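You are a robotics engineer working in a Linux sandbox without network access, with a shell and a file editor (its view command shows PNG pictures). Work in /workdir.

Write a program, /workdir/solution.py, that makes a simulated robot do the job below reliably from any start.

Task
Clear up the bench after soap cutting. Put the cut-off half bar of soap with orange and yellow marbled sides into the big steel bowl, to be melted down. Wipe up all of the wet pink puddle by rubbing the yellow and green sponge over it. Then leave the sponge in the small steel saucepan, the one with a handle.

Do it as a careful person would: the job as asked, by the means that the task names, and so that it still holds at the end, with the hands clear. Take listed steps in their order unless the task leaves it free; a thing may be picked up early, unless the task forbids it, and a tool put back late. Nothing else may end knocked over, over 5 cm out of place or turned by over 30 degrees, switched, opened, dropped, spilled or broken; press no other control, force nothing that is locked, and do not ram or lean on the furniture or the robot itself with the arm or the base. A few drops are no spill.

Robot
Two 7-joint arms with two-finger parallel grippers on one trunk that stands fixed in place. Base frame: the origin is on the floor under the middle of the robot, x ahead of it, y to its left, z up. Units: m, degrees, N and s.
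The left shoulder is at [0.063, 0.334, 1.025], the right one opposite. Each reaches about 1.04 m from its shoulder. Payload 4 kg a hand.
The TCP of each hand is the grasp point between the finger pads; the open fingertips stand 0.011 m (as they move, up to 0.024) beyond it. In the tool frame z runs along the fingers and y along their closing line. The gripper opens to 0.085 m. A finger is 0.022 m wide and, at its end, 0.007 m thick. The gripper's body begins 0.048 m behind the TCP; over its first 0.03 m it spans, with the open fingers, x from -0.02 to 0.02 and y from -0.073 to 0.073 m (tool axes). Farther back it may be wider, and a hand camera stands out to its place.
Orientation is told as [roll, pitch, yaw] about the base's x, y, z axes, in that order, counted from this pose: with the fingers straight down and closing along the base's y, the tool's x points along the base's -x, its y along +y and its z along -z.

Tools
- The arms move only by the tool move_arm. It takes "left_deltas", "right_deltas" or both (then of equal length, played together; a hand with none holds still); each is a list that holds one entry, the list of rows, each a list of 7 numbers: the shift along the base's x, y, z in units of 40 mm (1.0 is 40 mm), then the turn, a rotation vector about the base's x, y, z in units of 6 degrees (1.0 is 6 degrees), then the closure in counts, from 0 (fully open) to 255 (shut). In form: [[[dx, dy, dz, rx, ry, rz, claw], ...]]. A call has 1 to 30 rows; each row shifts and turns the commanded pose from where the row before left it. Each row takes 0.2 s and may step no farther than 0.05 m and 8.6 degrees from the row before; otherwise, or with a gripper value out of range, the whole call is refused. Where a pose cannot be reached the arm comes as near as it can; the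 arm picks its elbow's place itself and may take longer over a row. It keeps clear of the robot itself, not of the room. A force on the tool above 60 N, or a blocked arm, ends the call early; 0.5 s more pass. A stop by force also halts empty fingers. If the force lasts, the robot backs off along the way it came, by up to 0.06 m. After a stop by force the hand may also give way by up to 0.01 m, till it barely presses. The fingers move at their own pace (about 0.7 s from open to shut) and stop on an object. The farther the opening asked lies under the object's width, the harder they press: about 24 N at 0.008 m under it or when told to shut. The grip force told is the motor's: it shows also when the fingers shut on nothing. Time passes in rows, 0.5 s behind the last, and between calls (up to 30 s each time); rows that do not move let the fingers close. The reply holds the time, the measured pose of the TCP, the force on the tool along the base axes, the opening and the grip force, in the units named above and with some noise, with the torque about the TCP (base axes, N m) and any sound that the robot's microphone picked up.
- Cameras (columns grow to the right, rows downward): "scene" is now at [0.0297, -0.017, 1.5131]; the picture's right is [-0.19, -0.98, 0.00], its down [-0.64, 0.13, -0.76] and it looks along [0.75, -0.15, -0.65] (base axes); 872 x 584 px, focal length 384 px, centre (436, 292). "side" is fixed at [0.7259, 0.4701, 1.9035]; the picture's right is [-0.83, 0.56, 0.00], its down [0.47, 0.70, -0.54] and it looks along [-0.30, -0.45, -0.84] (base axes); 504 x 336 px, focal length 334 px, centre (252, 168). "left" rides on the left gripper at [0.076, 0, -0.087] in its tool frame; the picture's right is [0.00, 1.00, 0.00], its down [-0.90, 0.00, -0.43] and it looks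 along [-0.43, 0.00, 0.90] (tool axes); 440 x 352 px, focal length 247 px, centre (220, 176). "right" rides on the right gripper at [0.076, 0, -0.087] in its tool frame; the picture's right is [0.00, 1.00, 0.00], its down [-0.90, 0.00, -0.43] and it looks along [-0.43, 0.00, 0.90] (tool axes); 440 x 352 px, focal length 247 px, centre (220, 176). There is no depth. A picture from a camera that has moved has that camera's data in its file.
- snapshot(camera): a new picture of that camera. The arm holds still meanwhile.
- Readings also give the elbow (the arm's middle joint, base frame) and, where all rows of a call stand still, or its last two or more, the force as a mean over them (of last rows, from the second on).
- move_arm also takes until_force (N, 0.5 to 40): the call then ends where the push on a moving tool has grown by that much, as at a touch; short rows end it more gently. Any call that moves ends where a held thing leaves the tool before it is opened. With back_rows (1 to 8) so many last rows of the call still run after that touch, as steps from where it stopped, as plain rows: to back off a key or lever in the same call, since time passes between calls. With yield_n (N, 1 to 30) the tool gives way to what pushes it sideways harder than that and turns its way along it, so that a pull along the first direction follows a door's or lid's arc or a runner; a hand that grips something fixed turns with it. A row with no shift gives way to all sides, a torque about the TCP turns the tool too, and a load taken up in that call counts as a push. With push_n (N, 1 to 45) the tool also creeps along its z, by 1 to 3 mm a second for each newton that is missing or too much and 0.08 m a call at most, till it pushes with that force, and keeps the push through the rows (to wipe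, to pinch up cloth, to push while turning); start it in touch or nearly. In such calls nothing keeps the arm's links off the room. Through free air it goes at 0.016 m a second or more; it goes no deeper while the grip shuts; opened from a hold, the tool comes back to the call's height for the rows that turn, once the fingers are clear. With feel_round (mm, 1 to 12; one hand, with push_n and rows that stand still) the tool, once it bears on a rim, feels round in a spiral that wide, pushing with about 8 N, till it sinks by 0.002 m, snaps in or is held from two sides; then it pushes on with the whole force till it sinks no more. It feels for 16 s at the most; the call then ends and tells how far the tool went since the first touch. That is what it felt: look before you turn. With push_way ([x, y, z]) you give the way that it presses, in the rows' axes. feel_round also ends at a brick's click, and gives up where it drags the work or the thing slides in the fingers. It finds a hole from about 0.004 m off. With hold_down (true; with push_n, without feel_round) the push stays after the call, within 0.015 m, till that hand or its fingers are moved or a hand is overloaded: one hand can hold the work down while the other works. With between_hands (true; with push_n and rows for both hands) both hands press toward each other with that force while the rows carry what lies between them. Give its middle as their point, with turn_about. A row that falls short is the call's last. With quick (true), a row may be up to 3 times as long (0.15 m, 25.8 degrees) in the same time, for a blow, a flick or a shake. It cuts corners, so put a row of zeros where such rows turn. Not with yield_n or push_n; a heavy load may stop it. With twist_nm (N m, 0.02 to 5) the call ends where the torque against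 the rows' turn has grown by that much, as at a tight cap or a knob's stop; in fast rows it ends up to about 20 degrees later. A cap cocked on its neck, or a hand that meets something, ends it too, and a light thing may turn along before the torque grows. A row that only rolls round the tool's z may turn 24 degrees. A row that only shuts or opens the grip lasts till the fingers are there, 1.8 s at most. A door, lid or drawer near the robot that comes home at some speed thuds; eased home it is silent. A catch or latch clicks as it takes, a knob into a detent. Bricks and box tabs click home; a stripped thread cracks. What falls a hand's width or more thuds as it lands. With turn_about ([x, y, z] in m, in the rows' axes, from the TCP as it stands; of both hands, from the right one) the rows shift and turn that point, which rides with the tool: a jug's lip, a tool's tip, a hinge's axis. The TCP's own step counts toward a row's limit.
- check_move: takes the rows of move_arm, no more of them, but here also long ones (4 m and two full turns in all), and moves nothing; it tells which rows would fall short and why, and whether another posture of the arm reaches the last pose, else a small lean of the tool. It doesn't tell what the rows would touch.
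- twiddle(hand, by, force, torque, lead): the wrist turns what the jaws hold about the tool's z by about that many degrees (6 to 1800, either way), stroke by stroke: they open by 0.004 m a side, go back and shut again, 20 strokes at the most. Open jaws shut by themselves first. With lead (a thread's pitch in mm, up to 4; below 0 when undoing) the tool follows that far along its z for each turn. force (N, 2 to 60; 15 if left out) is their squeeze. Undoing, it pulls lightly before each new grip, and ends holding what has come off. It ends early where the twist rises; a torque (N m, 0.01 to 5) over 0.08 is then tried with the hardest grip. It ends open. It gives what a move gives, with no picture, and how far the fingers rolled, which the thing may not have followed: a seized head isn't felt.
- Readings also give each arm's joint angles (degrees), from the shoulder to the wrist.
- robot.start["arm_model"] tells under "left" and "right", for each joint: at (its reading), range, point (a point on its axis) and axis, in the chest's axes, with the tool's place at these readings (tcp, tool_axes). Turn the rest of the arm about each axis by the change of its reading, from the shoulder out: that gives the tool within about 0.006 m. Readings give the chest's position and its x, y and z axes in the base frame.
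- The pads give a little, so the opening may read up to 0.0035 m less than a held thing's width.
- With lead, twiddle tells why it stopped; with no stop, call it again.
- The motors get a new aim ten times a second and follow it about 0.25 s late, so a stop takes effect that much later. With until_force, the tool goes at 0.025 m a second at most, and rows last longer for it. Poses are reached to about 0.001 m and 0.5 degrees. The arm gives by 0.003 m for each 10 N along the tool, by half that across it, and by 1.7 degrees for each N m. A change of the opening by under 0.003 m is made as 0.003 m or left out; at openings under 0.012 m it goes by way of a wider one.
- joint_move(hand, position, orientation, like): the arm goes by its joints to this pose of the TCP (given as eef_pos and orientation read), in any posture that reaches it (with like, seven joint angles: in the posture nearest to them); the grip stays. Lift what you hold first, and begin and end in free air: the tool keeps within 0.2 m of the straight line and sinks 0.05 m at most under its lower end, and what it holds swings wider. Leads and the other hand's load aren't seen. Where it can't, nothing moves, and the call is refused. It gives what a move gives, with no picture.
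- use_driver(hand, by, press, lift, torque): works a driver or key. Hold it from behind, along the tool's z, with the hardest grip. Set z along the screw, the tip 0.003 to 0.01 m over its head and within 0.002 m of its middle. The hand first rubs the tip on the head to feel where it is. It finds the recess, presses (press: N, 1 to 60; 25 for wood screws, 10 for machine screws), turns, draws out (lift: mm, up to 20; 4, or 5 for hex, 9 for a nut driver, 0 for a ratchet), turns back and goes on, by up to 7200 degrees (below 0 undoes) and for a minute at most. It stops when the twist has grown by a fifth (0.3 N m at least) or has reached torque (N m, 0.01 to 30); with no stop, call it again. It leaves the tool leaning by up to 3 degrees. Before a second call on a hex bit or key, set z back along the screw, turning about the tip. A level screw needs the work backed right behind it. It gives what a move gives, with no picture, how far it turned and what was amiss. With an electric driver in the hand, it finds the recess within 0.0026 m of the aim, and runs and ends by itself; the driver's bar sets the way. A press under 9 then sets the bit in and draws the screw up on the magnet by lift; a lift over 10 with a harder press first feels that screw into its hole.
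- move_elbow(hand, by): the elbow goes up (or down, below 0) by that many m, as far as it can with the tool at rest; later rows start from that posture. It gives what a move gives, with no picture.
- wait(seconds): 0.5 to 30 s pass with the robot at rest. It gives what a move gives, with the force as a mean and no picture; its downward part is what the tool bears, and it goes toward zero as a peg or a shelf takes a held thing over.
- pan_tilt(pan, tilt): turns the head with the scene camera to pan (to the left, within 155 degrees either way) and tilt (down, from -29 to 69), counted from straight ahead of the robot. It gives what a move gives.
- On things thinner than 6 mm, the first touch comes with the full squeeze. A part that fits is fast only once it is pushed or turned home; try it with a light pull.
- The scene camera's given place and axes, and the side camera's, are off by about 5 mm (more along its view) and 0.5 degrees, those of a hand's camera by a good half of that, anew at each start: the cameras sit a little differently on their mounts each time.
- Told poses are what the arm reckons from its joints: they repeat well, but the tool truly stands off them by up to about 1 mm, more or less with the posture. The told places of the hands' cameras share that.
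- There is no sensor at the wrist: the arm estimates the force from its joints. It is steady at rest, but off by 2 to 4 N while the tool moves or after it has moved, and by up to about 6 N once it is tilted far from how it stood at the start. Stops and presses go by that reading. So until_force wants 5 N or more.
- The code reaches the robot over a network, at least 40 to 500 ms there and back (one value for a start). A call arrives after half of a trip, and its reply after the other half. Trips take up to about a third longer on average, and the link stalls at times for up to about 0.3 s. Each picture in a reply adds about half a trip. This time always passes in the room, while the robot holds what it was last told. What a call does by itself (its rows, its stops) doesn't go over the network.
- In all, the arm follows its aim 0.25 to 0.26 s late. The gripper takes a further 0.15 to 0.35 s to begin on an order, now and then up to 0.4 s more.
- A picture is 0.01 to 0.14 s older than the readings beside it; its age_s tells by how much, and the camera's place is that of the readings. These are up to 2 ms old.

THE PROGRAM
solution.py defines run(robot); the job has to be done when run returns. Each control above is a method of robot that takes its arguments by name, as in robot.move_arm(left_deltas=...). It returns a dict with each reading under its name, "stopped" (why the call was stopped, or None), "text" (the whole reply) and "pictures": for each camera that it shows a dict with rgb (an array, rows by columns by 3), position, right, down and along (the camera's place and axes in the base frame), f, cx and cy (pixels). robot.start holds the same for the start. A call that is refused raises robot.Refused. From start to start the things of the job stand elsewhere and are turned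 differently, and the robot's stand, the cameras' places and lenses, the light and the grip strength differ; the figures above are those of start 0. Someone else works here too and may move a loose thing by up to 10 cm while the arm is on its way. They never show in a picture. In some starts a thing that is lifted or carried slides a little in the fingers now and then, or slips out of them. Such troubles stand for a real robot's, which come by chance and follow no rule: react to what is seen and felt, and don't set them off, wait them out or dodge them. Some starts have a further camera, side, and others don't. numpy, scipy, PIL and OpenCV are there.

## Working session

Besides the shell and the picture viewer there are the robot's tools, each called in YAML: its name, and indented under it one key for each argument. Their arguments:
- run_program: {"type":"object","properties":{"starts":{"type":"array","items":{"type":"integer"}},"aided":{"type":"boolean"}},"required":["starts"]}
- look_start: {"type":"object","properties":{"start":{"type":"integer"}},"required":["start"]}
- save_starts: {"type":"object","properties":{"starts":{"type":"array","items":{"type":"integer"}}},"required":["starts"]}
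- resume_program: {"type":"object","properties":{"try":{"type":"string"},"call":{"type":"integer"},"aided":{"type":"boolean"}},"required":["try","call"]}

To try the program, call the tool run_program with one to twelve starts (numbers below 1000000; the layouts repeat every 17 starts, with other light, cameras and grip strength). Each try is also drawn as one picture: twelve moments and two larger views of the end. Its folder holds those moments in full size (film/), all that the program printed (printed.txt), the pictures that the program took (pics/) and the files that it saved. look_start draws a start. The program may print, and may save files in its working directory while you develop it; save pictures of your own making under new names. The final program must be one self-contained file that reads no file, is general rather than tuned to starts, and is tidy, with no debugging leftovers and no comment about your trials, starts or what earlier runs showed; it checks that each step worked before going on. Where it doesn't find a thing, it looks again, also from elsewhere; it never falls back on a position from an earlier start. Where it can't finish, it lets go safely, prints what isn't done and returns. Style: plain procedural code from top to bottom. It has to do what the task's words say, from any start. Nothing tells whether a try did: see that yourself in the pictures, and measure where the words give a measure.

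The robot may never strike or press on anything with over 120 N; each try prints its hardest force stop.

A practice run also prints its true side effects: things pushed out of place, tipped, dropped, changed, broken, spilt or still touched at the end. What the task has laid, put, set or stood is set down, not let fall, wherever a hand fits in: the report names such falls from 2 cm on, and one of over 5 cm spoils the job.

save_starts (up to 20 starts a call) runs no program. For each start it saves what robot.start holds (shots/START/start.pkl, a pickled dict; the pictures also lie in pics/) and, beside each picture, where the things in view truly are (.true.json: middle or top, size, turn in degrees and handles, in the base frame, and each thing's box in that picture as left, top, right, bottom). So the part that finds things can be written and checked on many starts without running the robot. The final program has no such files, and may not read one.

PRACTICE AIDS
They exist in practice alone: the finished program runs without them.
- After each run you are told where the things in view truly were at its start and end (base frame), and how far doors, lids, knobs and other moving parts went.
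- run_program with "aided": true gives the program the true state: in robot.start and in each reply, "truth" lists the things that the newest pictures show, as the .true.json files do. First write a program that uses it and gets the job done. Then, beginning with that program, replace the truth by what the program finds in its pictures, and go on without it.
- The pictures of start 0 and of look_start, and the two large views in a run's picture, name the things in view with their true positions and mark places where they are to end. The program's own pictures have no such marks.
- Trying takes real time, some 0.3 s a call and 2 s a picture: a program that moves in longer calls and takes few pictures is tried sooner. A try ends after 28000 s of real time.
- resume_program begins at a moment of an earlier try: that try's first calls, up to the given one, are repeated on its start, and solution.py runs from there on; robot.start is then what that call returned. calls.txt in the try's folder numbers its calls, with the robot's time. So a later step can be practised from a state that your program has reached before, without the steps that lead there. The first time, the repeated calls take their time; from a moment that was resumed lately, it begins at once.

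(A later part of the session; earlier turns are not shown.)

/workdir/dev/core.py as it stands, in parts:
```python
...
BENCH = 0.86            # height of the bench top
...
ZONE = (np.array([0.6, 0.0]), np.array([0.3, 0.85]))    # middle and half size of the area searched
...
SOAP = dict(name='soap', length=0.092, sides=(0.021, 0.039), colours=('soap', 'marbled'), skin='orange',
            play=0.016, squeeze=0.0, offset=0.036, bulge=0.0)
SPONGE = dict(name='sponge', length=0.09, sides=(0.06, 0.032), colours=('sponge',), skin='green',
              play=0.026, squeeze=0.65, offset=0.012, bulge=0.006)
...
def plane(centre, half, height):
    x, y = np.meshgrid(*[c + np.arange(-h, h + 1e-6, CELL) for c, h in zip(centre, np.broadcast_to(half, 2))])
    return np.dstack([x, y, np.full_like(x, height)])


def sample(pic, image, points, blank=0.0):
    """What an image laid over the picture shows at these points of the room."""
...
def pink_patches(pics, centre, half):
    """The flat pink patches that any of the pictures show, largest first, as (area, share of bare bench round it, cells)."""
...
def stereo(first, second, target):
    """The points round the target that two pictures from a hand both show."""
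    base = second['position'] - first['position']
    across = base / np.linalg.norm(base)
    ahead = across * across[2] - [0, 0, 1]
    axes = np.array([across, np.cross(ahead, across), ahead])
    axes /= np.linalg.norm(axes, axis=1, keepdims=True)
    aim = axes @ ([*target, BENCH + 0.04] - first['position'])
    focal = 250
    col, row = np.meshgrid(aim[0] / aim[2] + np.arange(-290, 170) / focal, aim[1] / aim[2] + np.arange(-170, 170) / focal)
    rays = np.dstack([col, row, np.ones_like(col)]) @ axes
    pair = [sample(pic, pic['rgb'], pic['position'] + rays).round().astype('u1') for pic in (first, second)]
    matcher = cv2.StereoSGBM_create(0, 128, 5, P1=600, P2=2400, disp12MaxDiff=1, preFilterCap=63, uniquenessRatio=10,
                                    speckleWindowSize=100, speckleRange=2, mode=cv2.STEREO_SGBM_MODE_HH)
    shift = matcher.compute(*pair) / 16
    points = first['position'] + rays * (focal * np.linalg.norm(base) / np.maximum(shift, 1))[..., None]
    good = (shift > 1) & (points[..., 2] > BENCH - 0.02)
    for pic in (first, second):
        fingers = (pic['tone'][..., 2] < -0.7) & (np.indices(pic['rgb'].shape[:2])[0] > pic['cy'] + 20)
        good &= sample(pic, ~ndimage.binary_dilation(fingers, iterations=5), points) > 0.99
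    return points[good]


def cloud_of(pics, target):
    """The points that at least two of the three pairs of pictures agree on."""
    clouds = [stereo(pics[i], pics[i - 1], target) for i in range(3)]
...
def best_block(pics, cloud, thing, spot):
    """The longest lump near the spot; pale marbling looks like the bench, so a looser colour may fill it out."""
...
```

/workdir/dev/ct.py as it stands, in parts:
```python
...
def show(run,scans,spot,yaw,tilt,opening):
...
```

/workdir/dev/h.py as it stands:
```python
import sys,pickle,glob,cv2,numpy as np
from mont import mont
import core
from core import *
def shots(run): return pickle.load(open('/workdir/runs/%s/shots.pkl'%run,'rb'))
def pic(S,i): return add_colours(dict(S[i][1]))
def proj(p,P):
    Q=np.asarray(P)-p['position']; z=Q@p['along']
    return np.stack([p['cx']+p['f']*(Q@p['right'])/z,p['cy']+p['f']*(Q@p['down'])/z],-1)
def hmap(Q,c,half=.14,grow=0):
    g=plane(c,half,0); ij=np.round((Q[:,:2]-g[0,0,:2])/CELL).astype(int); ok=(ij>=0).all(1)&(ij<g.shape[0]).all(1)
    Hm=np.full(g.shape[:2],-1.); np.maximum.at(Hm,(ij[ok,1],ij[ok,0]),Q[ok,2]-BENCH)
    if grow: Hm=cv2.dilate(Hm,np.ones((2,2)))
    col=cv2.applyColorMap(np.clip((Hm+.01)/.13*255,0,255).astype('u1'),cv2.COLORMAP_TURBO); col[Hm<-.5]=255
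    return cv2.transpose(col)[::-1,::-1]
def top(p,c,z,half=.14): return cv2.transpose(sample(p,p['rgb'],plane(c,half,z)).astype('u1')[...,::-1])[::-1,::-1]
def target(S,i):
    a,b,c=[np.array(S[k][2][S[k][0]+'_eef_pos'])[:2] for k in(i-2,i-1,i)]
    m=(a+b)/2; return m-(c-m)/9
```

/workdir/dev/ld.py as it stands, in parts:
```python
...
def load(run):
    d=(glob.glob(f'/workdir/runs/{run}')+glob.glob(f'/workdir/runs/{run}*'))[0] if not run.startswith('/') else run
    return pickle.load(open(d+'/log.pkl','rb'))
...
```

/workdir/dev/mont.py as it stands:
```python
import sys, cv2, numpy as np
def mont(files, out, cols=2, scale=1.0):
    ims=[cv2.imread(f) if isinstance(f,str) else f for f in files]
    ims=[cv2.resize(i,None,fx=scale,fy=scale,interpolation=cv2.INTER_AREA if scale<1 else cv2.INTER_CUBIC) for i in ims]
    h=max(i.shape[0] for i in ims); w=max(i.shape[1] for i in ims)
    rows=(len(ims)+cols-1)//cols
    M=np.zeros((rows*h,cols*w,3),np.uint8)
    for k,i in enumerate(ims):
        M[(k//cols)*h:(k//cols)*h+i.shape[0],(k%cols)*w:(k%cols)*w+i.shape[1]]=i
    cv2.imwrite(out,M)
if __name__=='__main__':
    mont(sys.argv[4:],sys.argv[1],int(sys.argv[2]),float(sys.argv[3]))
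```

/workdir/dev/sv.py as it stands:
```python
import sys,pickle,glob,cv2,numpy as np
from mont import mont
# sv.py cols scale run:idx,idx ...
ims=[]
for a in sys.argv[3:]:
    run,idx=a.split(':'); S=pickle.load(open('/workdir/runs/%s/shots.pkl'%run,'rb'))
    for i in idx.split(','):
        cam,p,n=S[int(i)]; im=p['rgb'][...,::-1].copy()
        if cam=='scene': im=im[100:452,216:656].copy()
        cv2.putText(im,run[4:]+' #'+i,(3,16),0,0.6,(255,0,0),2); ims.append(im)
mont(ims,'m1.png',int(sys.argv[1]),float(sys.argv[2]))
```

```bash
cd /workdir; grep -nE "measure|plan_grasp|match_top|pick\[|offset_in|put_in|grip" runs/020_start303/out.txt | head -40 | cut -c1-200; echo; grep -nE "measure|plan_grasp|match_top|pick\[" runs/020_start404/out.txt | tail -32 | cut -c1-170
```

```text
9:  27.0 #2 grip[0.085] -> None at [0.400 0.500 1.200] [-0.  0. 90.] F[ 0. -1. -0.] w0.085 f0 
15:  33.1 #5 measure[[0.532 0.416]] -> {centre=[0.522 0.417] yaw=67 length=0.092 width=0.020 top=0.899}
17:  33.1 #5 plan_grasp[] -> {room=0.010 spot=[0.518 0.409 0.900] yaw=67 tilt=[0 0] opening=0.036 offset=0.009}
19:  37.2 #5 grip[0.036] -> None at [0.518 0.408 1.060] [-0. -0. 67.] F[ 0. -0. -0.] w0.036 f0 
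21:  38.9 #6 match_top[] -> [0.904 [0.522 0.415] 67]
24:  43.4 #7 match_top[] -> [0.462 [0.544 0.425] 67]
27:  45.5 #7 pick[] -> None
30:  49.0 #7 grip[0.085] -> None at [0.519 0.409 1.059] [ 0. -0. 67.] F[ 0. -1. -0.] w0.085 f0 
37:  55.9 #10 grip[0.085] -> None at [0.530 0.466 1.079] [ 0. -0. 81.] F[-0. -1.  0.] w0.085 f0 
43:  62.9 #13 measure[[0.522 0.417]] -> {centre=[0.562 0.467] yaw=67 length=0.092 width=0.020 top=0.899}
45:  62.9 #13 plan_grasp[] -> {room=0.002 spot=[0.547 0.435 0.900] yaw=67 tilt=[-6 0] opening=0.036 offset=0.036}
47:  69.1 #13 grip[0.036] -> None at [0.540 0.437 1.059] [ 0.  0. 67.] F[ 0.  0. -0.] w0.037 f0 
49:  70.7 #14 match_top[] -> [0.849 [0.562 0.465] 67]
52:  75.2 #15 match_top[] -> [0.673 [0.558 0.455] 67]
55:  77.4 #15 pick[] -> None
58:  81.1 #15 grip[0.085] -> None at [0.539 0.438 1.060] [ 0.  0. 67.] F[ 0. -0. -0.] w0.085 f0 
64:  86.3 #18 measure[[0.562 0.467]] -> {centre=[0.562 0.467] yaw=67 length=0.092 width=0.022 top=0.899}
66:  86.3 #18 plan_grasp[] -> {room=0.004 spot=[0.549 0.444 0.901] yaw=67 tilt=[-12 0] opening=0.038 offset=0.027}
68:  90.6 #18 grip[0.038] -> None at [0.534 0.449 1.060] [ 0. -0. 67.] F[ 0. -0.  0.] w0.038 f0 
70:  92.4 #19 match_top[] -> [0.872 [0.560 0.463] 67]
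73:  96.9 #20 match_top[] -> [0.750 [0.560 0.461] 67]
75:  99.1 #20 grip[0.000] -> None at [0.549 0.442 0.901] [-12.   0.  67.] F[ 1. -0.  2.] w0.023 f30 
78: 102.5 #20 pick[] -> {room=0.004 spot=[0.549 0.444 0.901] yaw=67 tilt=[-12 0] opening=0.038 offset=0.027}
81: 106.2 #21 offset_in_hand[] -> 0.051
85: 117.4 #21 grip[0.046] -> None at [0.674 0.070 0.904] [ 0.  0. 88.] F[1. 0. 1.] w0.046 f0 
87: 120.4 #21 put_in[] -> True
89: 122.1 #21 grip[0.085] -> None at [0.674 0.071 1.060] [-7.  2. 88.] F[ 0.  1. -0.] w0.085 f0 
95: 128.0 #24 measure[[0.674 0.072]] -> {centre=[0.676 0.098] yaw=88 length=0.092 width=0.021 top=0.899}
106: 143.2 #27 grip[0.085] -> None at [0.399 -0.501 1.199] [  0.   0. -90.] F[ 1.  2. -2.] w0.085 f0 
115: 157.8 #31 grip[0.085] -> None at [0.400 -0.500 1.199] [ -0.   0. -90.] F[ 1.  0. -2.] w0.085 f0 
121: 166.8 #34 measure[[0.536 -0.146]] -> {centre=[0.547 -0.143] yaw=121 length=0.090 width=0.060 top=0.892}
122: 166.8 #34 plan_grasp[] -> {room=0.042 spot=[0.547 -0.143 0.894] yaw=301 tilt=[0 0] opening=0.085 offset=0.000}
124: 171.0 #34 grip[0.085] -> None at [0.547 -0.144 1.061] [ -0.  -0. -59.] F[-0.  0. -1.] w0.085 f0 
126: 172.7 #35 match_top[] -> [0.865 [0.549 -0.145] 121]
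129: 177.1 #36 match_top[] -> [0.839 [0.549 -0.143] 121]
131: 179.7 #36 grip[0.039] -> None at [0.547 -0.142 0.898] [  0.   0. -59.] F[0. 0. 4.] w0.042 f8 
134: 183.2 #36 pick[] -> {room=0.042 spot=[0.547 -0.143 0.894] yaw=301 tilt=[0 0] opening=0.085 offset=0.000}
159: 230.2 #39 offset_in_hand[] -> 0.002
162: 233.8 #40 offset_in_hand[] -> 0.002
168: 244.9 #41 grip[0.081] -> None at [0.667 -0.457 0.911] [   0.    0. -122.] F[ 1. -0. -1.] w0.081 f0 

186: 225.7 #42 match_top[] -> [0.609 [0.453 -0.183] 87]
191: 230.8 #42 pick[] -> {room=0.007 spot=[0.445 -0.187 0.894] yaw=87 tilt=[0 0] opening=0.085 offset=0.000}
213: 262.0 #47 measure[[0.446 -0.187]] -> {centre=[0.440 -0.186] yaw=88 length=0.090 width=0.057 top=0.901}
215: 262.0 #47 plan_grasp[] -> {room=-0.000 spot=[0.440 -0.189 0.903] yaw=88 tilt=[0 0] opening=0.083 offset=0.003}
219: 267.8 #48 match_top[] -> [0.829 [0.448 -0.192] 88]
222: 271.8 #49 match_top[] -> [0.879 [0.446 -0.194] 88]
227: 277.0 #49 pick[] -> {room=-0.000 spot=[0.440 -0.189 0.903] yaw=88 tilt=[0 0] opening=0.083 offset=0.003}
249: 307.9 #54 measure[[0.439 -0.189]] -> {centre=[0.433 -0.186] yaw=86 length=0.090 width=0.056 top=0.901}
251: 307.9 #54 plan_grasp[] -> {room=0.051 spot=[0.433 -0.186 0.904] yaw=86 tilt=[0 0] opening=0.082 offset=0.000}
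255: 313.7 #55 match_top[] -> [0.802 [0.439 -0.192] 89]
258: 317.6 #56 match_top[] -> [0.841 [0.439 -0.194] 89]
263: 322.7 #56 pick[] -> {room=0.051 spot=[0.433 -0.186 0.904] yaw=86 tilt=[0 0] opening=0.082 offset=0.000}
285: 354.0 #61 measure[[0.434 -0.186]] -> {centre=[0.429 -0.186] yaw=84 length=0.090 width=0.052 top=0.900}
287: 354.0 #61 plan_grasp[] -> {room=-0.001 spot=[0.429 -0.189 0.903] yaw=84 tilt=[0 0] opening=0.078 offset=0.003}
291: 360.1 #62 match_top[] -> [0.673 [0.439 -0.192] 87]
294: 361.3 #62 pick[] -> None
303: 369.6 #65 measure[[0.429 -0.186]] -> {centre=[0.429 -0.184] yaw=84 length=0.090 width=0.059 top=0.901}
305: 369.6 #65 plan_grasp[] -> {room=0.033 spot=[0.429 -0.184 0.902] yaw=84 tilt=[0 0] opening=0.085 offset=0.000}
309: 375.4 #66 match_top[] -> [0.892 [0.435 -0.192] 87]
312: 379.5 #67 match_top[] -> [0.924 [0.435 -0.192] 87]
317: 385.1 #67 pick[] -> {room=0.033 spot=[0.429 -0.184 0.902] yaw=84 tilt=[0 0] opening=0.085 offset=0.000}
339: 414.9 #72 measure[[0.428 -0.184]] -> {centre=[0.422 -0.183] yaw=85 length=0.090 width=0.057 top=0.900}
341: 414.9 #72 plan_grasp[] -> {room=0.009 spot=[0.422 -0.180 0.902] yaw=85 tilt=[0 0] opening=0.083 offset=-0.003}
345: 420.8 #73 match_top[] -> [0.826 [0.430 -0.189] 85]
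348: 424.8 #74 match_top[] -> [0.868 [0.430 -0.191] 85]
353: 429.9 #74 pick[] -> {room=0.009 spot=[0.422 -0.180 0.902] yaw=85 tilt=[0 0] opening=0.083 offset=-0.003}
375: 459.8 #79 measure[[0.422 -0.180]] -> {centre=[0.414 -0.183] yaw=86 length=0.090 width=0.059 top=0.892}
377: 459.8 #79 plan_grasp[] -> {room=0.004 spot=[0.414 -0.183 0.893] yaw=86 tilt=[0 0] opening=0.085 offset=0.000}
381: 466.3 #80 match_top[] -> [0.666 [0.422 -0.187] 86]
384: 470.4 #81 match_top[] -> [0.534 [0.424 -0.181] 89]
387: 472.1 #81 pick[] -> None
396: 479.9 #84 measure[[0.414 -0.183]] -> {centre=[0.414 -0.184] yaw=87 length=0.090 width=0.056 top=0.902}
```

```bash
cd /workdir/dev; grep -n "" ../runs/020_start1111/out.txt | sed -n '72,140p' | cut -c1-190 | grep -vE "peaks|spot_vessel"; python3 - <<'E'
import pickle
for r in pickle.load(open('pud.pkl','rb')):
    if r[0] in('020_start1111','016_start23'): print(r)
E
python3 sv.py 3 1 020_start1111:24,25,26,32,33,34
```

```text
72: 104.8 #19 scan[[0.614 0.096]] -> [[{} {} {}] arr(12486, 3)]
73: 104.8 #19 best_block[[0.614 0.096]] -> {centre=[0.611 0.087] yaw=85 length=0.086 width=0.019 top=0.904}
74: 104.8 #19 measure[[0.614 0.096]] -> {centre=[0.611 0.087] yaw=85 length=0.092 width=0.019 top=0.899}
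76: 104.8 #19 lies_in[] -> True
77: 108.8 #19 move[[0.400 0.500 1.200] 90] -> True at [0.399 0.501 1.201] [ 0.  0. 90.] F[ 1.  0. -0.] w0.085 f0 
80: 113.3 #20 move[[0.450 -0.546 1.090] -132.921] -> True at [0.451 -0.546 1.090] [  -0.    0. -133.] F[-0.  0.  2.] w0.085 f0 
82: 113.3 #21 find_vessel[] -> True
83: 116.0 #21 move[[0.400 -0.500 1.200] -90] -> True at [0.400 -0.500 1.200] [  0.  -0. -90.] F[-0. -1. -1.] w0.085 f0 
84: 117.2 scan #23
85: 118.7 #22 grip[0.085] -> None at [0.400 -0.500 1.200] [  0.  -0. -90.] F[-0. -0. -1.] w0.085 f0 
86: 121.9 #22 move[[0.614 -0.173 1.080] -52.473] -> True at [0.613 -0.172 1.080] [ -0.   0. -53.] F[ 0. -1.  1.] w0.085 f0 
87: 123.9 #23 move[[0.669 -0.130 1.080] -52.473] -> True at [0.669 -0.130 1.080] [  5.  -2. -52.] F[ 0. -2. -0.] w0.085 f0 
88: 125.8 #24 move[[0.669 -0.187 1.080] -52.473] -> True at [0.669 -0.187 1.080] [  2.  -1. -52.] F[ 0. -0.  0.] w0.085 f0 
89: 125.8 #25 scan[[0.638 -0.147]] -> [[{} {} {}] arr(45017, 3)]
90: 125.8 #25 find_puddle[] -> [arr(1054, 2) arr(45017, 3)]
91: 130.3 #25 move[[0.400 -0.500 1.200] -90] -> True at [0.401 -0.500 1.200] [ -0.   0. -90.] F[-0. -0.  0.] w0.085 f0 
93: 131.7 scan #27
94: 134.1 #26 grip[0.085] -> None at [0.401 -0.500 1.200] [  0.   0. -90.] F[-0. -0.  0.] w0.085 f0 
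95: 137.6 #26 move[[0.505 -0.203 1.080] -52.079] -> True at [0.505 -0.204 1.081] [ -0.   0. -52.] F[0. 0. 1.] w0.085 f0 
96: 139.6 #27 move[[0.561 -0.160 1.080] -52.079] -> True at [0.560 -0.161 1.079] [  0.   0. -52.] F[ 0. -1.  0.] w0.085 f0 
97: 141.9 #28 move[[0.561 -0.217 1.080] -52.079] -> True at [0.561 -0.216 1.080] [  0.  -0. -52.] F[-0. -0.  1.] w0.085 f0 
98: 141.9 #29 scan[[0.530 -0.178]] -> [[{} {} {}] arr(88729, 3)]
99: 141.9 #29 best_block[[0.530 -0.178]] -> {centre=[0.538 -0.172] yaw=85 length=0.087 width=0.060 top=0.895}
100: 141.9 #29 measure[[0.530 -0.178]] -> {centre=[0.538 -0.172] yaw=85 length=0.090 width=0.060 top=0.892}
101: 141.9 #29 plan_grasp[] -> {room=0.040 spot=[0.538 -0.172 0.894] yaw=265 tilt=[0 0] opening=0.085 offset=0.000}
102: 145.0 #29 move[[0.538 -0.172 1.060] 265] -> True at [0.537 -0.172 1.060] [ -0.   0. -95.] F[ 1. -1.  0.] w0.085 f0 
103: 146.0 #29 grip[0.085] -> None at [0.538 -0.172 1.060] [ -0.   0. -95.] F[ 1. -1.  0.] w0.085 f0 
104: 147.6 #29 move[[0.538 -0.172 0.969] 265 [0 0]] -> True at [0.537 -0.172 0.969] [  0.  -0. -95.] F[0. 0. 1.] w0.085 f0 
105: 147.6 #30 match_top[] -> [0.790 [0.542 -0.176] 85]
106: 147.6 #30 still_there[] -> True
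107: 151.9 #30 move[[0.538 -0.172 0.894] 265 [0 0]] -> True at [0.538 -0.172 0.893] [  0.  -0. -95.] F[ 2. -1.  1.] w0.085 f0 
108: 151.9 #31 match_top[] -> [0.690 [0.542 -0.178] 85]
109: 151.9 #31 still_there[] -> True
110: 154.3 #31 grip[0.039] -> None at [0.538 -0.172 0.896] [ -0.   0. -95.] F[ 1. -1.  5.] w0.040 f8 
111: 156.1 #31 move[[0.538 -0.172 0.969] 265 [0 0]] -> True at [0.537 -0.173 0.966] [  0.   0. -95.] F[ 1.  0. -1.] w0.040 f6 
112: 157.7 #31 move[[0.537 -0.173 1.060]] -> True at [0.537 -0.173 1.061] [  0.   0. -95.] F[ 0. -1. -0.] w0.040 f6 
113: 157.7 #31 pick[] -> {room=0.040 spot=[0.538 -0.172 0.894] yaw=265 tilt=[0 0] opening=0.085 offset=0.000}
118: 159.2 #32 follow_vessels[] -> None
119: 163.7 #32 move[[0.641 -0.100 1.060] -177.144] -> True at [0.640 -0.101 1.061] [   0.   -0. -177.] F[-0. -0. -0.] w0.040 f6 
120: 165.7 #32 move[[0.641 -0.100 0.921] -177.144] -> True at [0.640 -0.101 0.920] [  -0.    0. -177.] F[ 0. -2.  2.] w0.040 f6 
121: 168.3 #32 move[[0.641 -0.100 0.874] -177.144 [0 0] 0.004] -> False at [0.641 -0.099 0.898] [  -0.    0. -177.] F[-0.  0.  3.] w0.040 f7 stopped in row 9 (right hand): the force on the t
122: 172.6 #32 play[] -> True at [0.642 -0.102 0.893] [   1.    0. -178.] F[-0. -4.  7.] w0.040 f8 
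123: 177.1 #32 play[] -> True at [0.642 -0.102 0.893] [   1.    0. -178.] F[ 0. -4.  6.] w0.040 f8 
124: 178.4 #32 move[[0.642 -0.102 0.921] -177.144] -> True at [0.641 -0.100 0.917] [  -0.   -0. -177.] F[ 0. -1. -1.] w0.040 f6 
125: 180.4 #32 move[[0.641 -0.100 1.060]] -> True at [0.641 -0.100 1.059] [  -0.   -0. -177.] F[ 1.  0. -1.] w0.040 f6 
126: 183.6 #32 move[[0.643 -0.201 1.110] -92.144] -> True at [0.643 -0.201 1.110] [  0.   0. -92.] F[ 1.  0. -1.] w0.040 f6 
131: 185.3 #34 follow_vessels[] -> None
132: 185.3 #34 puddle_left[] -> [[] {}]
133: 185.3 #34 offset_in_hand[] -> 0.004
134: 189.9 #34 move[[0.461 -0.548 1.090] -132.592] -> True at [0.463 -0.547 1.090] [   0.    0. -132.] F[-1. -1.  0.] w0.040 f5 
136: 189.9 #35 offset_in_hand[] -> 0.004
137: 191.5 #35 move[[0.496 -0.510 1.070] -132.400 [0 0.000]] -> True at [0.496 -0.509 1.070] [   0.    0. -132.] F[-1. -1.  1.] w0.040 f6 
138: 194.0 #35 move[[0.496 -0.510 0.986] -132.400 [0 0.000]] -> True at [0.495 -0.510 0.986] [   0.   -0. -132.] F[ 1. -0.  1.] w0.040 f6 
140: 198.9 #36 move[[0.495 -0.509 0.879] -132.400 [0 0.000] 0.008] -> False at [0.496 -0.509 0.904] [   0.   -0. -132.] F[ 1. -0.  3.] w0.040 f7 stopped in row 12 (right hand): the force on 
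('016_start23', 15, array([ 0.636, -0.149]))
('020_start1111', 25, array([ 0.638, -0.147]))
```

View /workdir/dev/m1.png

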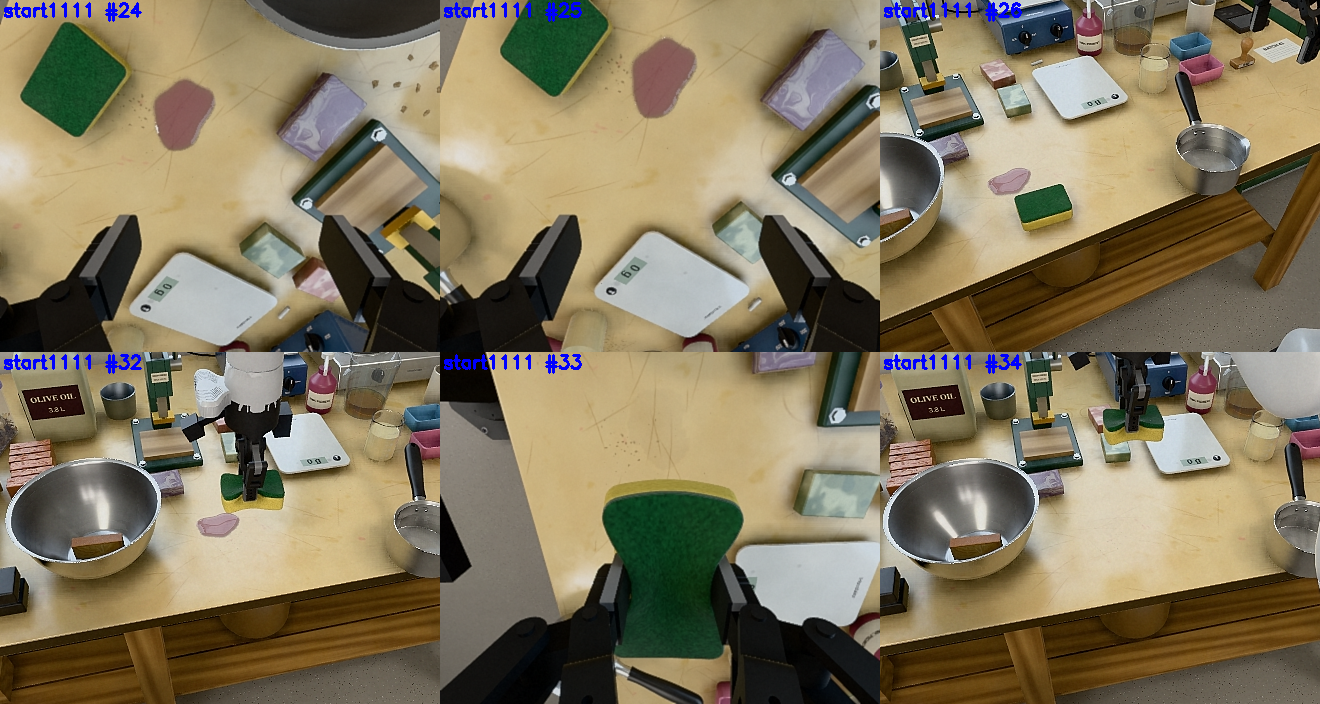

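```bash
cd /workdir/dev; sed -n '1,70p' ../runs/020_start1111/out.txt | cut -c1-180 | grep -vE "spot_vessel|still_there|scan|best_block" | sed -n '18,60p'; cat > bz.py <<'E'
from h import *
for run,idx in (('020_start1111',25),('020_start1111',29),('020_start404',28),('020_start404',24),('020_start505',17),('020_start1010',25),('016_start24',15),('016_start29',15)):
    S=shots(run); spot=target(S,idx)
    pics=[pic(S,i) for i in (idx-2,idx-1,idx)]
    o=[]
    for i in range(3):
        c=stereo(pics[i],pics[i-1],spot); c=c[(np.linalg.norm(c[:,:2]-spot,axis=1)<.1)&(c[:,2]<BENCH+.025)]
        o.append('%.1f(%d)'%(1000*(np.median(c[:,2])-BENCH),len(c)))
    print(run,idx,o,[np.round(S[i][2][S[i][0]+'_orientation'],1).tolist() for i in (idx-2,idx-1,idx)])
E
python3 bz.py
```

```text
  40.1 #6 move[[0.487 0.390 0.901] 72 [-6 0]] -> True at [0.486 0.390 0.900] [-6.  0. 72.] F[ 0. -0.  0.] w0.037 f0 
  40.1 #7 match_top[] -> [0.096 [0.480 0.445] 66]
  42.3 #7 move[[0.479 0.392 0.976] 72 [-6 0]] -> True at [0.480 0.393 0.976] [-6.  0. 72.] F[ 0.  1. -1.] w0.037 f0 
  42.3 #7 pick[] -> None
  43.9 #7 move[[0.480 0.393 1.060]] -> True at [0.480 0.393 1.059] [ 0. -0. 72.] F[ 1. -2. -1.] w0.037 f0 
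  45.6 #7 grip[0.085] -> None at [0.480 0.393 1.059] [ 0. -0. 72.] F[ 1. -2. -0.] w0.085 f0 
  47.0 #7 move[[0.529 0.406 1.080] 80.028] -> True at [0.529 0.406 1.080] [ 0. -0. 80.] F[-1.  2. -1.] w0.085 f0 
  49.6 #8 move[[0.460 0.418 1.080] 80.028] -> True at [0.461 0.418 1.081] [-0.  0. 80.] F[ 0.  0. -0.] w0.085 f0 
  51.9 #9 move[[0.502 0.456 1.080] 80.028] -> True at [0.502 0.455 1.081] [ 0.  0. 80.] F[ 1. -1. -0.] w0.085 f0 
  53.8 #10 grip[0.085] -> None at [0.502 0.455 1.080] [ 0.  0. 80.] F[ 2. -1. -0.] w0.085 f0 
  57.2 #10 move[[0.494 0.531 1.080] 180.753] -> True at [0.494 0.531 1.080] [   0.   -0. -180.] F[ 1.  0. -2.] w0.085 f0 
  59.1 #11 move[[0.495 0.461 1.080] 180.753] -> True at [0.494 0.462 1.080] [   0.    0. -179.] F[-0. -0. -2.] w0.085 f0 
  61.5 #12 move[[0.449 0.496 1.080] 180.753] -> True at [0.449 0.495 1.079] [   0.    0. -179.] F[ 1.  1. -2.] w0.085 f0 
  61.5 #13 measure[[0.494 0.407]] -> {centre=[0.506 0.497] yaw=70 length=0.092 width=0.020 top=0.899}
  61.5 #13 lies_in[] -> False
  61.5 #13 plan_grasp[] -> {room=0.006 spot=[0.508 0.506 0.900] yaw=70 tilt=[-6 0] opening=0.036 offset=-0.009}
  66.1 #13 move[[0.501 0.508 1.060] 70] -> True at [0.502 0.508 1.059] [ 0.  0. 70.] F[ 0. -0. -1.] w0.085 f0 
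  67.9 #13 grip[0.036] -> None at [0.502 0.508 1.059] [ 0.  0. 70.] F[ 1. -0. -2.] w0.036 f0 
  69.5 #13 move[[0.501 0.508 0.975] 70 [-6 0]] -> True at [0.501 0.509 0.976] [-6.  0. 70.] F[ 0.  1. -1.] w0.036 f0 
  69.5 #14 match_top[] -> [0.858 [0.500 0.497] 70]
  73.8 #14 move[[0.508 0.506 0.900] 70 [-6 0]] -> True at [0.508 0.505 0.900] [-6. -0. 70.] F[ 1.  0. -1.] w0.036 f0 
  73.8 #15 match_top[] -> [0.618 [0.500 0.497] 70]
  75.6 #15 grip[0.000] -> None at [0.508 0.505 0.900] [-6. -0. 70.] F[ 1.  0. -0.] w0.022 f44 
  77.6 #15 move[[0.501 0.508 0.975] 70 [-6 0]] -> True at [0.501 0.509 0.976] [-6.  0. 70.] F[ 0.  1. -1.] w0.022 f44 
  79.2 #15 move[[0.501 0.509 1.060]] -> True at [0.501 0.508 1.059] [ 0.  0. 70.] F[ 1. -0. -2.] w0.022 f44 
  79.2 #15 pick[] -> {room=0.006 spot=[0.508 0.506 0.900] yaw=70 tilt=[-6 0] opening=0.036 offset=-0.009}
  83.4 #15 move[[0.614 0.082 1.090] 85.884] -> True at [0.613 0.084 1.091] [ 0.  0. 86.] F[ 0. -1. -1.] w0.022 f44 
  83.4 #16 peaks[] -> [[0.454 [0.613 0.087]]]
  83.4 #16 offset_in_hand[] -> -0.009
  85.1 #16 move[[0.614 0.096 1.070] 85.600 [0 0.000]] -> True at [0.614 0.096 1.071] [ 0.  0. 86.] F[-0.  0. -2.] w0.022 f44 
  87.0 #16 move[[0.614 0.096 1.045] 85.600 [0 0.000]] -> True at [0.614 0.095 1.044] [ 0.  0. 86.] F[-1. -1. -1.] w0.022 f44 
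  93.9 #16 move[[0.614 0.096 0.886] 85.600 [0 0.000] 0.008] -> False at [0.614 0.095 0.903] [ 0. -0. 86.] F[ 1. -0.  1.] w0.022 f44 stopped in row 19 (left hand): the force on the 
  95.3 #16 grip[0.044] -> None at [0.614 0.095 0.903] [ 0. -0. 86.] F[1. 0. 0.] w0.044 f0 
  98.3 #16 move[[0.614 0.096 1.060] 85.600] -> True at [0.614 0.096 1.060] [ 0. -0. 86.] F[-0. -2. -1.] w0.044 f0 
  98.3 #16 put_in[] -> True
  99.7 #16 grip[0.085] -> None at [0.614 0.096 1.060] [ 0. -0. 86.] F[ 0. -0.  0.] w0.085 f0 
 101.5 #16 move[[0.643 0.076 1.080] 47.092] -> True at [0.643 0.075 1.080] [-4. -1. 47.] F[ 0.  0. -1.] w0.085 f0 
 103.3 #17 move[[0.591 0.124 1.080] 47.092] -> True at [0.591 0.125 1.080] [ 0. -0. 47.] F[ 1.  0. -1.] w0.085 f0 
020_start1111 25 ['9.5(15264)', '10.0(15394)', '2.9(17817)'] [[-0.2, 0.0, -52.7], [4.8, -1.8, -52.3], [1.9, -0.7, -52.5]]
020_start1111 29 ['4.1(12001)', '4.7(13257)', '4.0(12239)'] [[-0.1, 0.1, -52.2], [0.1, 0.0, -51.7], [0.3, -0.2, -52.2]]
020_start404 28 ['7.6(10375)', '11.3(12782)', '8.8(12151)'] [[-10.0, -3.9, 17.4], [-0.2, 0.1, 17.5], [-7.2, -3.0, 17.9]]
020_start404 24 ['2.4(9647)', '4.9(8619)', '5.2(6815)'] [[-0.1, -0.4, 101.1], [-0.2, 0.1, 101.1], [0.0, 0.2, 101.0]]
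020_start505 17 ['-5.3(15525)', '-6.3(18769)', '-6.9(16796)'] [[5.2, -1.9, -49.7], [16.6, -5.6, -50.6], [13.6, -6.1, -50.6]]
020_start1010 25 ['-1.8(17500)', '-0.9(19060)', '-0.2(17450)'] [[1.4, -0.2, -58.4], [12.1, -4.6, -58.5], [9.3, -4.0, -58.2]]
016_start24 15 ['6.3(18106)', '2.2(20115)', '3.1(17891)'] [[0.0, -0.1, -57.2], [7.9, -2.7, -57.5], [5.2, -2.1, -57.3]]
016_start29 15 ['4.5(3181)', '1.9(3591)', '11.3(6405)'] [[-1.4, 0.3, 92.1], [-9.3, -3.2, 52.5], [-0.4, -0.2, 52.2]]
```

save_starts:
  starts: [1111,404]

```text
shots/1111: start.pkl, pics/000_scene.true.json, pics/000_right.true.json, pics/000_left.true.json, pics/000_side.true.json
shots/404: start.pkl, pics/000_scene.true.json, pics/000_right.true.json, pics/000_left.true.json, pics/000_side.true.json
```

```bash
cd /workdir/dev; cat cen.py; cat ves.py | head -30; sed -n '114,118p;127,131p' ../runs/020_start1111/out.txt | cut -c1-200
```

```text
from ves import *
import re
def T2(s):
    for f in glob.glob('/workdir/shots/%d/pics/*.true.json'%(s%17)):
        for t in (lambda j:j if isinstance(j,list) else j.get('things',j))(json.load(open(f))):
            if t['name']=='sponge': return np.array(t['centre'][:2])
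E=[];O=[]
for d in sorted(glob.glob('/workdir/runs/01[5678]_*')):
    s=int(d.split('start')[1]); B,P=truth(s); L=open(d+'/out.txt').read().split('\n'); S=None
    g=[re.search(r'spot=\[(\S+) (\S+) \S+\] yaw=(\d+)',l) for l in L if 'plan_grasp' in l and 'opening=0.08' in l]
    for k,l in enumerate(L):
        if 'offset_in_hand' in l and 'peaks' in L[k-1] and k+3<len(L) and 'peaks' in L[k+3] and '[[' in L[k+3]:
            a,b=[np.array(list(map(float,re.search(r'\[(\S+) (\S+)\]\]\]',x.split('[[')[1].split(' ',1)[1]).groups()))) for x in (L[k-1],L[k+3])]
            if np.linalg.norm(a-P)>.03: continue
            yaw=float(L[k+1].split('] ')[1].split()[0]); R=unit([yaw,yaw+90])
            E.append([*(a-P)@R,*(b-P)@R])
            if len(g)==1: O.append([(T2(s)-[float(g[0][1]),float(g[0][2])])@unit(float(g[0][3])),float(l.split('-> ')[1])])
E=np.array(E)*1e3;O=np.array(O)*1e3
print(len(E),E.mean(0).round(1),E.std(0).round(1),np.abs(E).max(0).round(1)); print(len(O),(O[:,1]-O[:,0]).mean().round(1),(O[:,1]-O[:,0]).std().round(1))
from h import *
import json,os
from multiprocessing import Pool
def truth(s):
    T={}
    for f in glob.glob('/workdir/shots/%d/pics/*.true.json'%(s%17)):
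        j=json.load(open(f)); j=j if isinstance(j,list) else j.get('things',j)
        for t in j: T.setdefault(t['name'],t)
    p=T['milk pan']
    return np.array(T['steel mixing bowl']['centre'][:2]),np.array(p['centre'][:2])-.075*unit(p['yaw'])
def one(run):
    S=shots(run); B,P=truth(int(run.split('start')[1])); out=[]
    for i,(cam,_,n) in enumerate(S[:62]):
        if cam!='scene': continue
        p=pic(S,i)
        b=[(s,np.linalg.norm(c-B)) for s,c in peaks(*rim_scores(p,BOWL,*ZONE),.3,3)]
        score,grid=rim_scores(p,PAN,*ZONE); steel=spread(sample(p,p['steel'],grid),rectangle(.08,.08,0))
        q=[(s+.4*find_handle(p,c)[0],np.linalg.norm(c-P)) for s,c in peaks(score+.3*steel,grid,.6,6)]
        out.append((run,i,b,q))
    return out
if __name__=='__main__':
    runs=[os.path.basename(d) for d in sorted(glob.glob('/workdir/runs/01[567]_*'))]
    R=sum(Pool(2).map(one,runs),[]); pickle.dump(R,open('ves.pkl','wb'))
    for k,name in((2,'bowl'),(3,'pan')):
        for first in (1,0):
            rr=[r for r in R if (r[1]==0)==first]
            t=[max([s for s,d in r[k] if d<.04],default=0) for r in rr]; f=[max([s for s,d in r[k] if d>=.04],default=0) for r in rr]
            print(name,first,'true',np.percentile(t,[0,5,25,50,100]).round(2),'false',np.percentile(f,[50,75,90,97,100]).round(2),'err',np.percentile([d for r in rr for s,d in r[k] if d<.04],[50,90,100]).round(3))
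 159.2 #32 peaks[] -> [[0.751 [0.613 0.087]]]
 159.2 #32 spot_vessel[] -> [[0.751 [0.613 0.087]]]
 159.2 #32 peaks[] -> [[0.859 [0.485 -0.511]] [0.612 [0.697 0.341]] [0.611 [0.741 -0.337]]]
 159.2 #32 spot_vessel[] -> [[1.257 [0.485 -0.511]]]
 159.2 #32 follow_vessels[] -> None
 185.3 #34 peaks[] -> [[0.742 [0.611 0.093]]]
 185.3 #34 spot_vessel[] -> [[0.742 [0.611 0.093]]]
 185.3 #34 peaks[] -> [[0.624 [0.661 0.107]] [0.606 [0.697 0.341]] [0.603 [0.485 -0.509]]]
 185.3 #34 spot_vessel[] -> [[0.993 [0.485 -0.509]]]
 185.3 #34 follow_vessels[] -> None
```

```bash
cd /workdir/dev; cp core.py core_v20.py; python3 - <<'E'
s=open('core.py').read()
old="""        good &= sample(pic, ~ndimage.binary_dilation(fingers, iterations=5), points) > 0.99
    return points[good]
"""
new="""        good &= sample(pic, ~ndimage.binary_dilation(fingers, iterations=5), points) > 0.99
    bench = points[good & (points[..., 2] < BENCH + 0.02) & (sample(first, first['wood'], points) > 0.99)]
    eye = first['position']
    scale = (eye[2] - BENCH) / (eye[2] - np.median(bench[:, 2])) if len(bench) > 1000 else 1
    return eye + scale * (points[good] - eye)
"""
assert old in s
s=s.replace(old,new).replace('"""The points round the target that two pictures from a hand both show."""','"""The points round the target that two pictures from a hand both show, scaled so that the bench is at its height."""')
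open('core.py','w').write(s)
E
cat > cal.py <<'E'
from ves import *
import re, core_v20
def TT(s,name):
    for f in glob.glob('/workdir/shots/%d/pics/*.true.json'%(s%17)):
        for t in (lambda j:j if isinstance(j,list) else j.get('things',j))(json.load(open(f))):
            if t['name']==name: return np.array(t['centre'][:2])
def one(d):
    run=os.path.basename(d); s=int(d.split('start')[1]); L=open(d+'/out.txt').read().split('\n'); S=shots(run); out=[]
    for thing,name,hh in ((SOAP,'marbled soap half bar',.039),(SPONGE,'sponge',.032)):
        T=TT(s,name)
        for l in L:
            m=re.search(r'#(\d+) best_block\[\[(\S+) (\S+?)\]',l)
            if m and np.linalg.norm(np.array([float(m[2]),float(m[3])])-T)<.04:
                idx=int(m[1]); spot=np.array([float(m[2]),float(m[3])])
                pics=[pic(S,i) for i in (idx-2,idx-1,idx)]; r=[]
                for M in (core_v20,core):
                    c=M.cloud_of(pics,spot); b=M.best_block(pics,c,thing,spot)
                    r.append([*(b['centre']-T),b['top']-BENCH-hh,b['length'],b['width'],len(c)/1e6] if b else [np.nan]*6)
                out.append((run,thing['name'],np.array(r)*1e3)); break
    return out
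if __name__=='__main__':
    R=sum(Pool(2).map(one,sorted(glob.glob('/workdir/runs/016_*')+glob.glob('/workdir/runs/018_*')+glob.glob('/workdir/runs/020_*'))),[])
    np.set_printoptions(suppress=True,linewidth=150)
    for n in('soap','sponge'):
        A=np.array([r[2] for r in R if r[1]==n]); print(n,len(A))
        for k in(0,1): print(' mean',np.nanmean(A[:,k],0).round(1),'std',np.nanstd(A[:,k],0).round(1),'max',np.nanmax(np.abs(A[:,k]),0).round(1))
    for r in R:
        if np.abs(r[2][1,:3]).max()>5 or np.abs(r[2][0,:3]).max()>7: print(r[0],r[1],r[2][0].round(1),r[2][1].round(1))
E
time python3 cal.py; python3 bz.py | cut -c1-80
```

```text
soap 12
 mean [-0.  -2.5 -0.4 87.8 20.8 69.3] std [2.3 1.8 3.5 1.1 0.8 9.9] max [ 4.4  5.6  8.3 88.9 21.9 89.3]
 mean [-0.1 -2.8  0.1 87.2 20.9 73.2] std [2.3 1.5 1.1 1.3 0.9 9.5] max [ 4.   5.9  1.7 88.5 22.7 94.1]
sponge 12
 mean [-0.5  0.8  0.4 88.3 59.  65.3] std [ 2.4  3.2  3.6  0.8  1.8 13.6] max [ 4.3  6.9  8.9 90.1 60.7 88.7]
 mean [-0.3  0.8  0.6 87.9 59.7 73.9] std [ 2.2  3.2  0.9  0.9  1.3 18.4] max [  3.9   6.4   2.1  89.1  61.7 100. ]
020_start1111 sponge [ 1.5  6.9  3.1 87.3 60.2 88.7] [ 2.2  6.4  0.9 88.5 60.1 88.4]
020_start1212 sponge [ 3.9 -5.4 -1.8 89.  60.  77.2] [ 3.9 -5.1 -0.7 87.6 59.1 90.3]
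020_start404 sponge [-4.3 -2.8  8.9 88.1 55.8 68.6] [-3.  -2.9  1.1 89.  61.7 73.8]
020_start606 soap [ 1.1 -5.6  3.  87.9 21.1 61.9] [ 0.5 -5.9  1.2 86.8 22.  75.4]
020_start909 soap [ 2.1  0.2 -8.3 88.5 21.9 60.9] [ 2.3 -1.4 -1.5 86.4 20.8 61.5]
020_start909 sponge [-0.1  5.3 -0.5 88.2 57.3 76.4] [-0.4  5.8  0.  86.9 58.9 88.2]
020_start1111 25 ['1.0(14758)', '0.3(14908)', '0.8(17661)'] [[-0.2, 0.0, -52.7],
020_start1111 29 ['1.5(11793)', '1.3(12915)', '1.5(12044)'] [[-0.1, 0.1, -52.2],
020_start404 28 ['0.5(9910)', '0.2(11469)', '-0.0(11384)'] [[-10.0, -3.9, 17.4],
020_start404 24 ['-2.3(9210)', '0.0(8254)', '0.5(6538)'] [[-0.1, -0.4, 101.1], [
020_start505 17 ['1.5(15725)', '0.4(18653)', '0.8(17335)'] [[5.2, -1.9, -49.7], 
020_start1010 25 ['-0.4(17605)', '-0.0(19138)', '0.2(17498)'] [[1.4, -0.2, -58.4
016_start24 15 ['-0.3(17629)', '-0.8(19996)', '-0.9(17584)'] [[0.0, -0.1, -57.2]
016_start29 15 ['4.5(3181)', '1.9(3591)', '11.3(6405)'] [[-1.4, 0.3, 92.1], [-9.
real	0m16.910s
user	0m24.122s
sys	0m3.270s
```

```bash
cd /workdir/dev; cat > gl.py <<'E'
from h import *
np.set_printoptions(suppress=True,linewidth=150,precision=2)
for run,i,spot in (('020_start404',19,(.588,-.147)),('020_start404',21,(.588,-.147)),('017_start9',0,(.636,-.1)),('020_start1111',22,(.638,-.147))):
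    S=shots(run); p=pic(S,i)
    a,b,c=[x for x in pink_patches([p],*ZONE) if np.linalg.norm(x[2].mean(0)-spot)<.04][0]
    g=plane(spot,.08,BENCH); d=cKDTree(c).query(g[...,:2])[0]
    T=sample(p,p['tone'],g); ring=(d>.005)&(d<.015); bad=ring&(sample(p,p['bench'],g)<.5)
    print(run,i,round(b,2),'ring',np.median(T[ring],0),'bad',np.percentile(T[bad],[10,50,90],axis=0).T.tolist() if 0 else np.percentile(T[bad],[10,50,90],axis=0).T,'in',np.median(T[d<.001],0),sep='\n')
S=shots('020_start404')
for i,(u,v) in((22,(248,287)),(21,(38,916-584))):
    p=pic(S,i); r=p['along']+p['right']*(u-p['cx'])/p['f']+p['down']*(v-p['cy'])/p['f']; P=p['position']+r*(BENCH-p['position'][2])/r[2]
    print('stain',P,np.median(p['tone'][v-6:v+6,u-8:u+8].reshape(-1,3),0),[(round(a*1e4),round(float(b),2)) for a,b,c in pink_patches([p],P[:2],.08)])
E
python3 gl.py
```

```text
020_start404
19
0.69
ring
[-0.11 -0.31  0.17]
bad
[[-0.15 -0.14 -0.1 ]
 [-0.35 -0.34 -0.33]
 [ 0.02  0.06  0.13]]
in
[ 0.   -0.46 -0.19]
020_start404
21
0.6
ring
[-0.11 -0.31  0.14]
bad
[[-0.16 -0.15 -0.11]
 [-0.36 -0.35 -0.33]
 [-0.    0.05  0.1 ]]
in
[-0.   -0.46 -0.21]
017_start9
0
0.67
ring
[-0.12 -0.24  0.14]
bad
[[-0.14 -0.14 -0.13]
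 [-0.26 -0.25 -0.23]
 [ 0.16  0.17  0.17]]
in
[ 0.02 -0.35 -0.09]
020_start1111
22
0.94
ring
[-0.07 -0.21  0.16]
bad
[[-0.7  -0.3  -0.15]
 [-0.21 -0.07  0.13]
 [-0.76 -0.35  0.1 ]]
in
[ 0.04 -0.37 -0.15]
stain [0.49 0.91 0.86] [ 0.31 -0.24 -0.4 ] [(16, 0.05)]
stain [0.48 0.9  0.86] [ 0.31 -0.24 -0.41] [(16, 0.06)]
```

save_starts:
  starts: [2001,2002,2003,2004,2005,2006,2007,2008,2009,2010,2011,2012,2013,2014,2015,2016,2017,2018,2019,2020]

```text
shots/2001: start.pkl, pics/000_scene.true.json, pics/000_right.true.json, pics/000_left.true.json, pics/000_side.true.json
shots/2002: start.pkl, pics/000_scene.true.json, pics/000_right.true.json, pics/000_left.true.json, pics/000_side.true.json
shots/2003: start.pkl, pics/000_scene.true.json, pics/000_right.true.json, pics/000_left.true.json, pics/000_side.true.json
shots/2004: start.pkl, pics/000_scene.true.json, pics/000_right.true.json, pics/000_left.true.json, pics/000_side.true.json
shots/2005: start.pkl, pics/000_scene.true.json, pics/000_right.true.json, pics/000_left.true.json, pics/000_side.true.json
shots/2006: start.pkl, pics/000_scene.true.json, pics/000_right.true.json, pics/000_left.true.json, pics/000_side.true.json
shots/2007: start.pkl, pics/000_scene.true.json, pics/000_right.true.json, pics/000_left.true.json, pics/000_side.true.json
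shots/2008: start.pkl, pics/000_scene.true.json, pics/000_right.true.json, pics/000_left.true.json, pics/000_side.true.json
shots/2009: start.pkl, pics/000_scene.true.json, pics/000_right.true.json, pics/000_left.true.json, pics/000_side.true.json
shots/2010: start.pkl, pics/000_scene.true.json, pics/000_right.true.json, pics/000_left.true.json, pics/000_side.true.json
shots/2011: start.pkl, pics/000_scene.true.json, pics/000_right.true.json, pics/000_left.true.json, pics/000_side.true.json
shots/2012: start.pkl, pics/000_scene.true.json, pics/000_right.true.json, pics/000_left.true.json, pics/000_side.true.json
shots/2013: start.pkl, pics/000_scene.true.json, pics/000_right.true.json, pics/000_left.true.json, pics/000_side.true.json
shots/2014: start.pkl, pics/000_scene.true.json, pics/000_right.true.json, pics/000_left.true.json, pics/000_side.true.json
shots/2015: start.pkl, pics/000_scene.true.json, pics/000_right.true.json, pics/000_left.true.json, pics/000_side.true.json
shots/2016: start.pkl, pics/000_scene.true.json, pics/000_right.true.json, pics/000_left.true.json, pics/000_side.true.json
shots/2017: start.pkl, pics/000_scene.true.json, pics/000_right.true.json, pics/000_left.true.json, pics/000_side.true.json
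shots/2018: start.pkl, pics/000_scene.true.json, pics/000_right.true.json, pics/000_left.true.json, pics/000_side.true.json
shots/2019: start.pkl, pics/000_scene.true.json, pics/000_right.true.json, pics/000_left.true.json, pics/000_side.true.json
shots/2020: start.pkl, pics/000_scene.true.json, pics/000_right.true.json, pics/000_left.true.json, pics/000_side.true.json
```

save_starts:
  starts: [2021,2022,2023,2024,2025,2026,2027,2028,2029,2030,2031,2032,2033,2034,2035,2036,2037,2038,2039,2040]

```text
shots/2021: start.pkl, pics/000_scene.true.json, pics/000_right.true.json, pics/000_left.true.json, pics/000_side.true.json
shots/2022: start.pkl, pics/000_scene.true.json, pics/000_right.true.json, pics/000_left.true.json, pics/000_side.true.json
shots/2023: start.pkl, pics/000_scene.true.json, pics/000_right.true.json, pics/000_left.true.json, pics/000_side.true.json
shots/2024: start.pkl, pics/000_scene.true.json, pics/000_right.true.json, pics/000_left.true.json, pics/000_side.true.json
shots/2025: start.pkl, pics/000_scene.true.json, pics/000_right.true.json, pics/000_left.true.json, pics/000_side.true.json
shots/2026: start.pkl, pics/000_scene.true.json, pics/000_right.true.json, pics/000_left.true.json, pics/000_side.true.json
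shots/2027: start.pkl, pics/000_scene.true.json, pics/000_right.true.json, pics/000_left.true.json, pics/000_side.true.json
shots/2028: start.pkl, pics/000_scene.true.json, pics/000_right.true.json, pics/000_left.true.json, pics/000_side.true.json
shots/2029: start.pkl, pics/000_scene.true.json, pics/000_right.true.json, pics/000_left.true.json, pics/000_side.true.json
shots/2030: start.pkl, pics/000_scene.true.json, pics/000_right.true.json, pics/000_left.true.json, pics/000_side.true.json
shots/2031: start.pkl, pics/000_scene.true.json, pics/000_right.true.json, pics/000_left.true.json, pics/000_side.true.json
shots/2032: start.pkl, pics/000_scene.true.json, pics/000_right.true.json, pics/000_left.true.json, pics/000_side.true.json
shots/2033: start.pkl, pics/000_scene.true.json, pics/000_right.true.json, pics/000_left.true.json, pics/000_side.true.json
shots/2034: start.pkl, pics/000_scene.true.json, pics/000_right.true.json, pics/000_left.true.json, pics/000_side.true.json
shots/2035: start.pkl, pics/000_scene.true.json, pics/000_right.true.json, pics/000_left.true.json, pics/000_side.true.json
shots/2036: start.pkl, pics/000_scene.true.json, pics/000_right.true.json, pics/000_left.true.json, pics/000_side.true.json
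shots/2037: start.pkl, pics/000_scene.true.json, pics/000_right.true.json, pics/000_left.true.json, pics/000_side.true.json
shots/2038: start.pkl, pics/000_scene.true.json, pics/000_right.true.json, pics/000_left.true.json, pics/000_side.true.json
shots/2039: start.pkl, pics/000_scene.true.json, pics/000_right.true.json, pics/000_left.true.json, pics/000_side.true.json
shots/2040: start.pkl, pics/000_scene.true.json, pics/000_right.true.json, pics/000_left.true.json, pics/000_side.true.json
```

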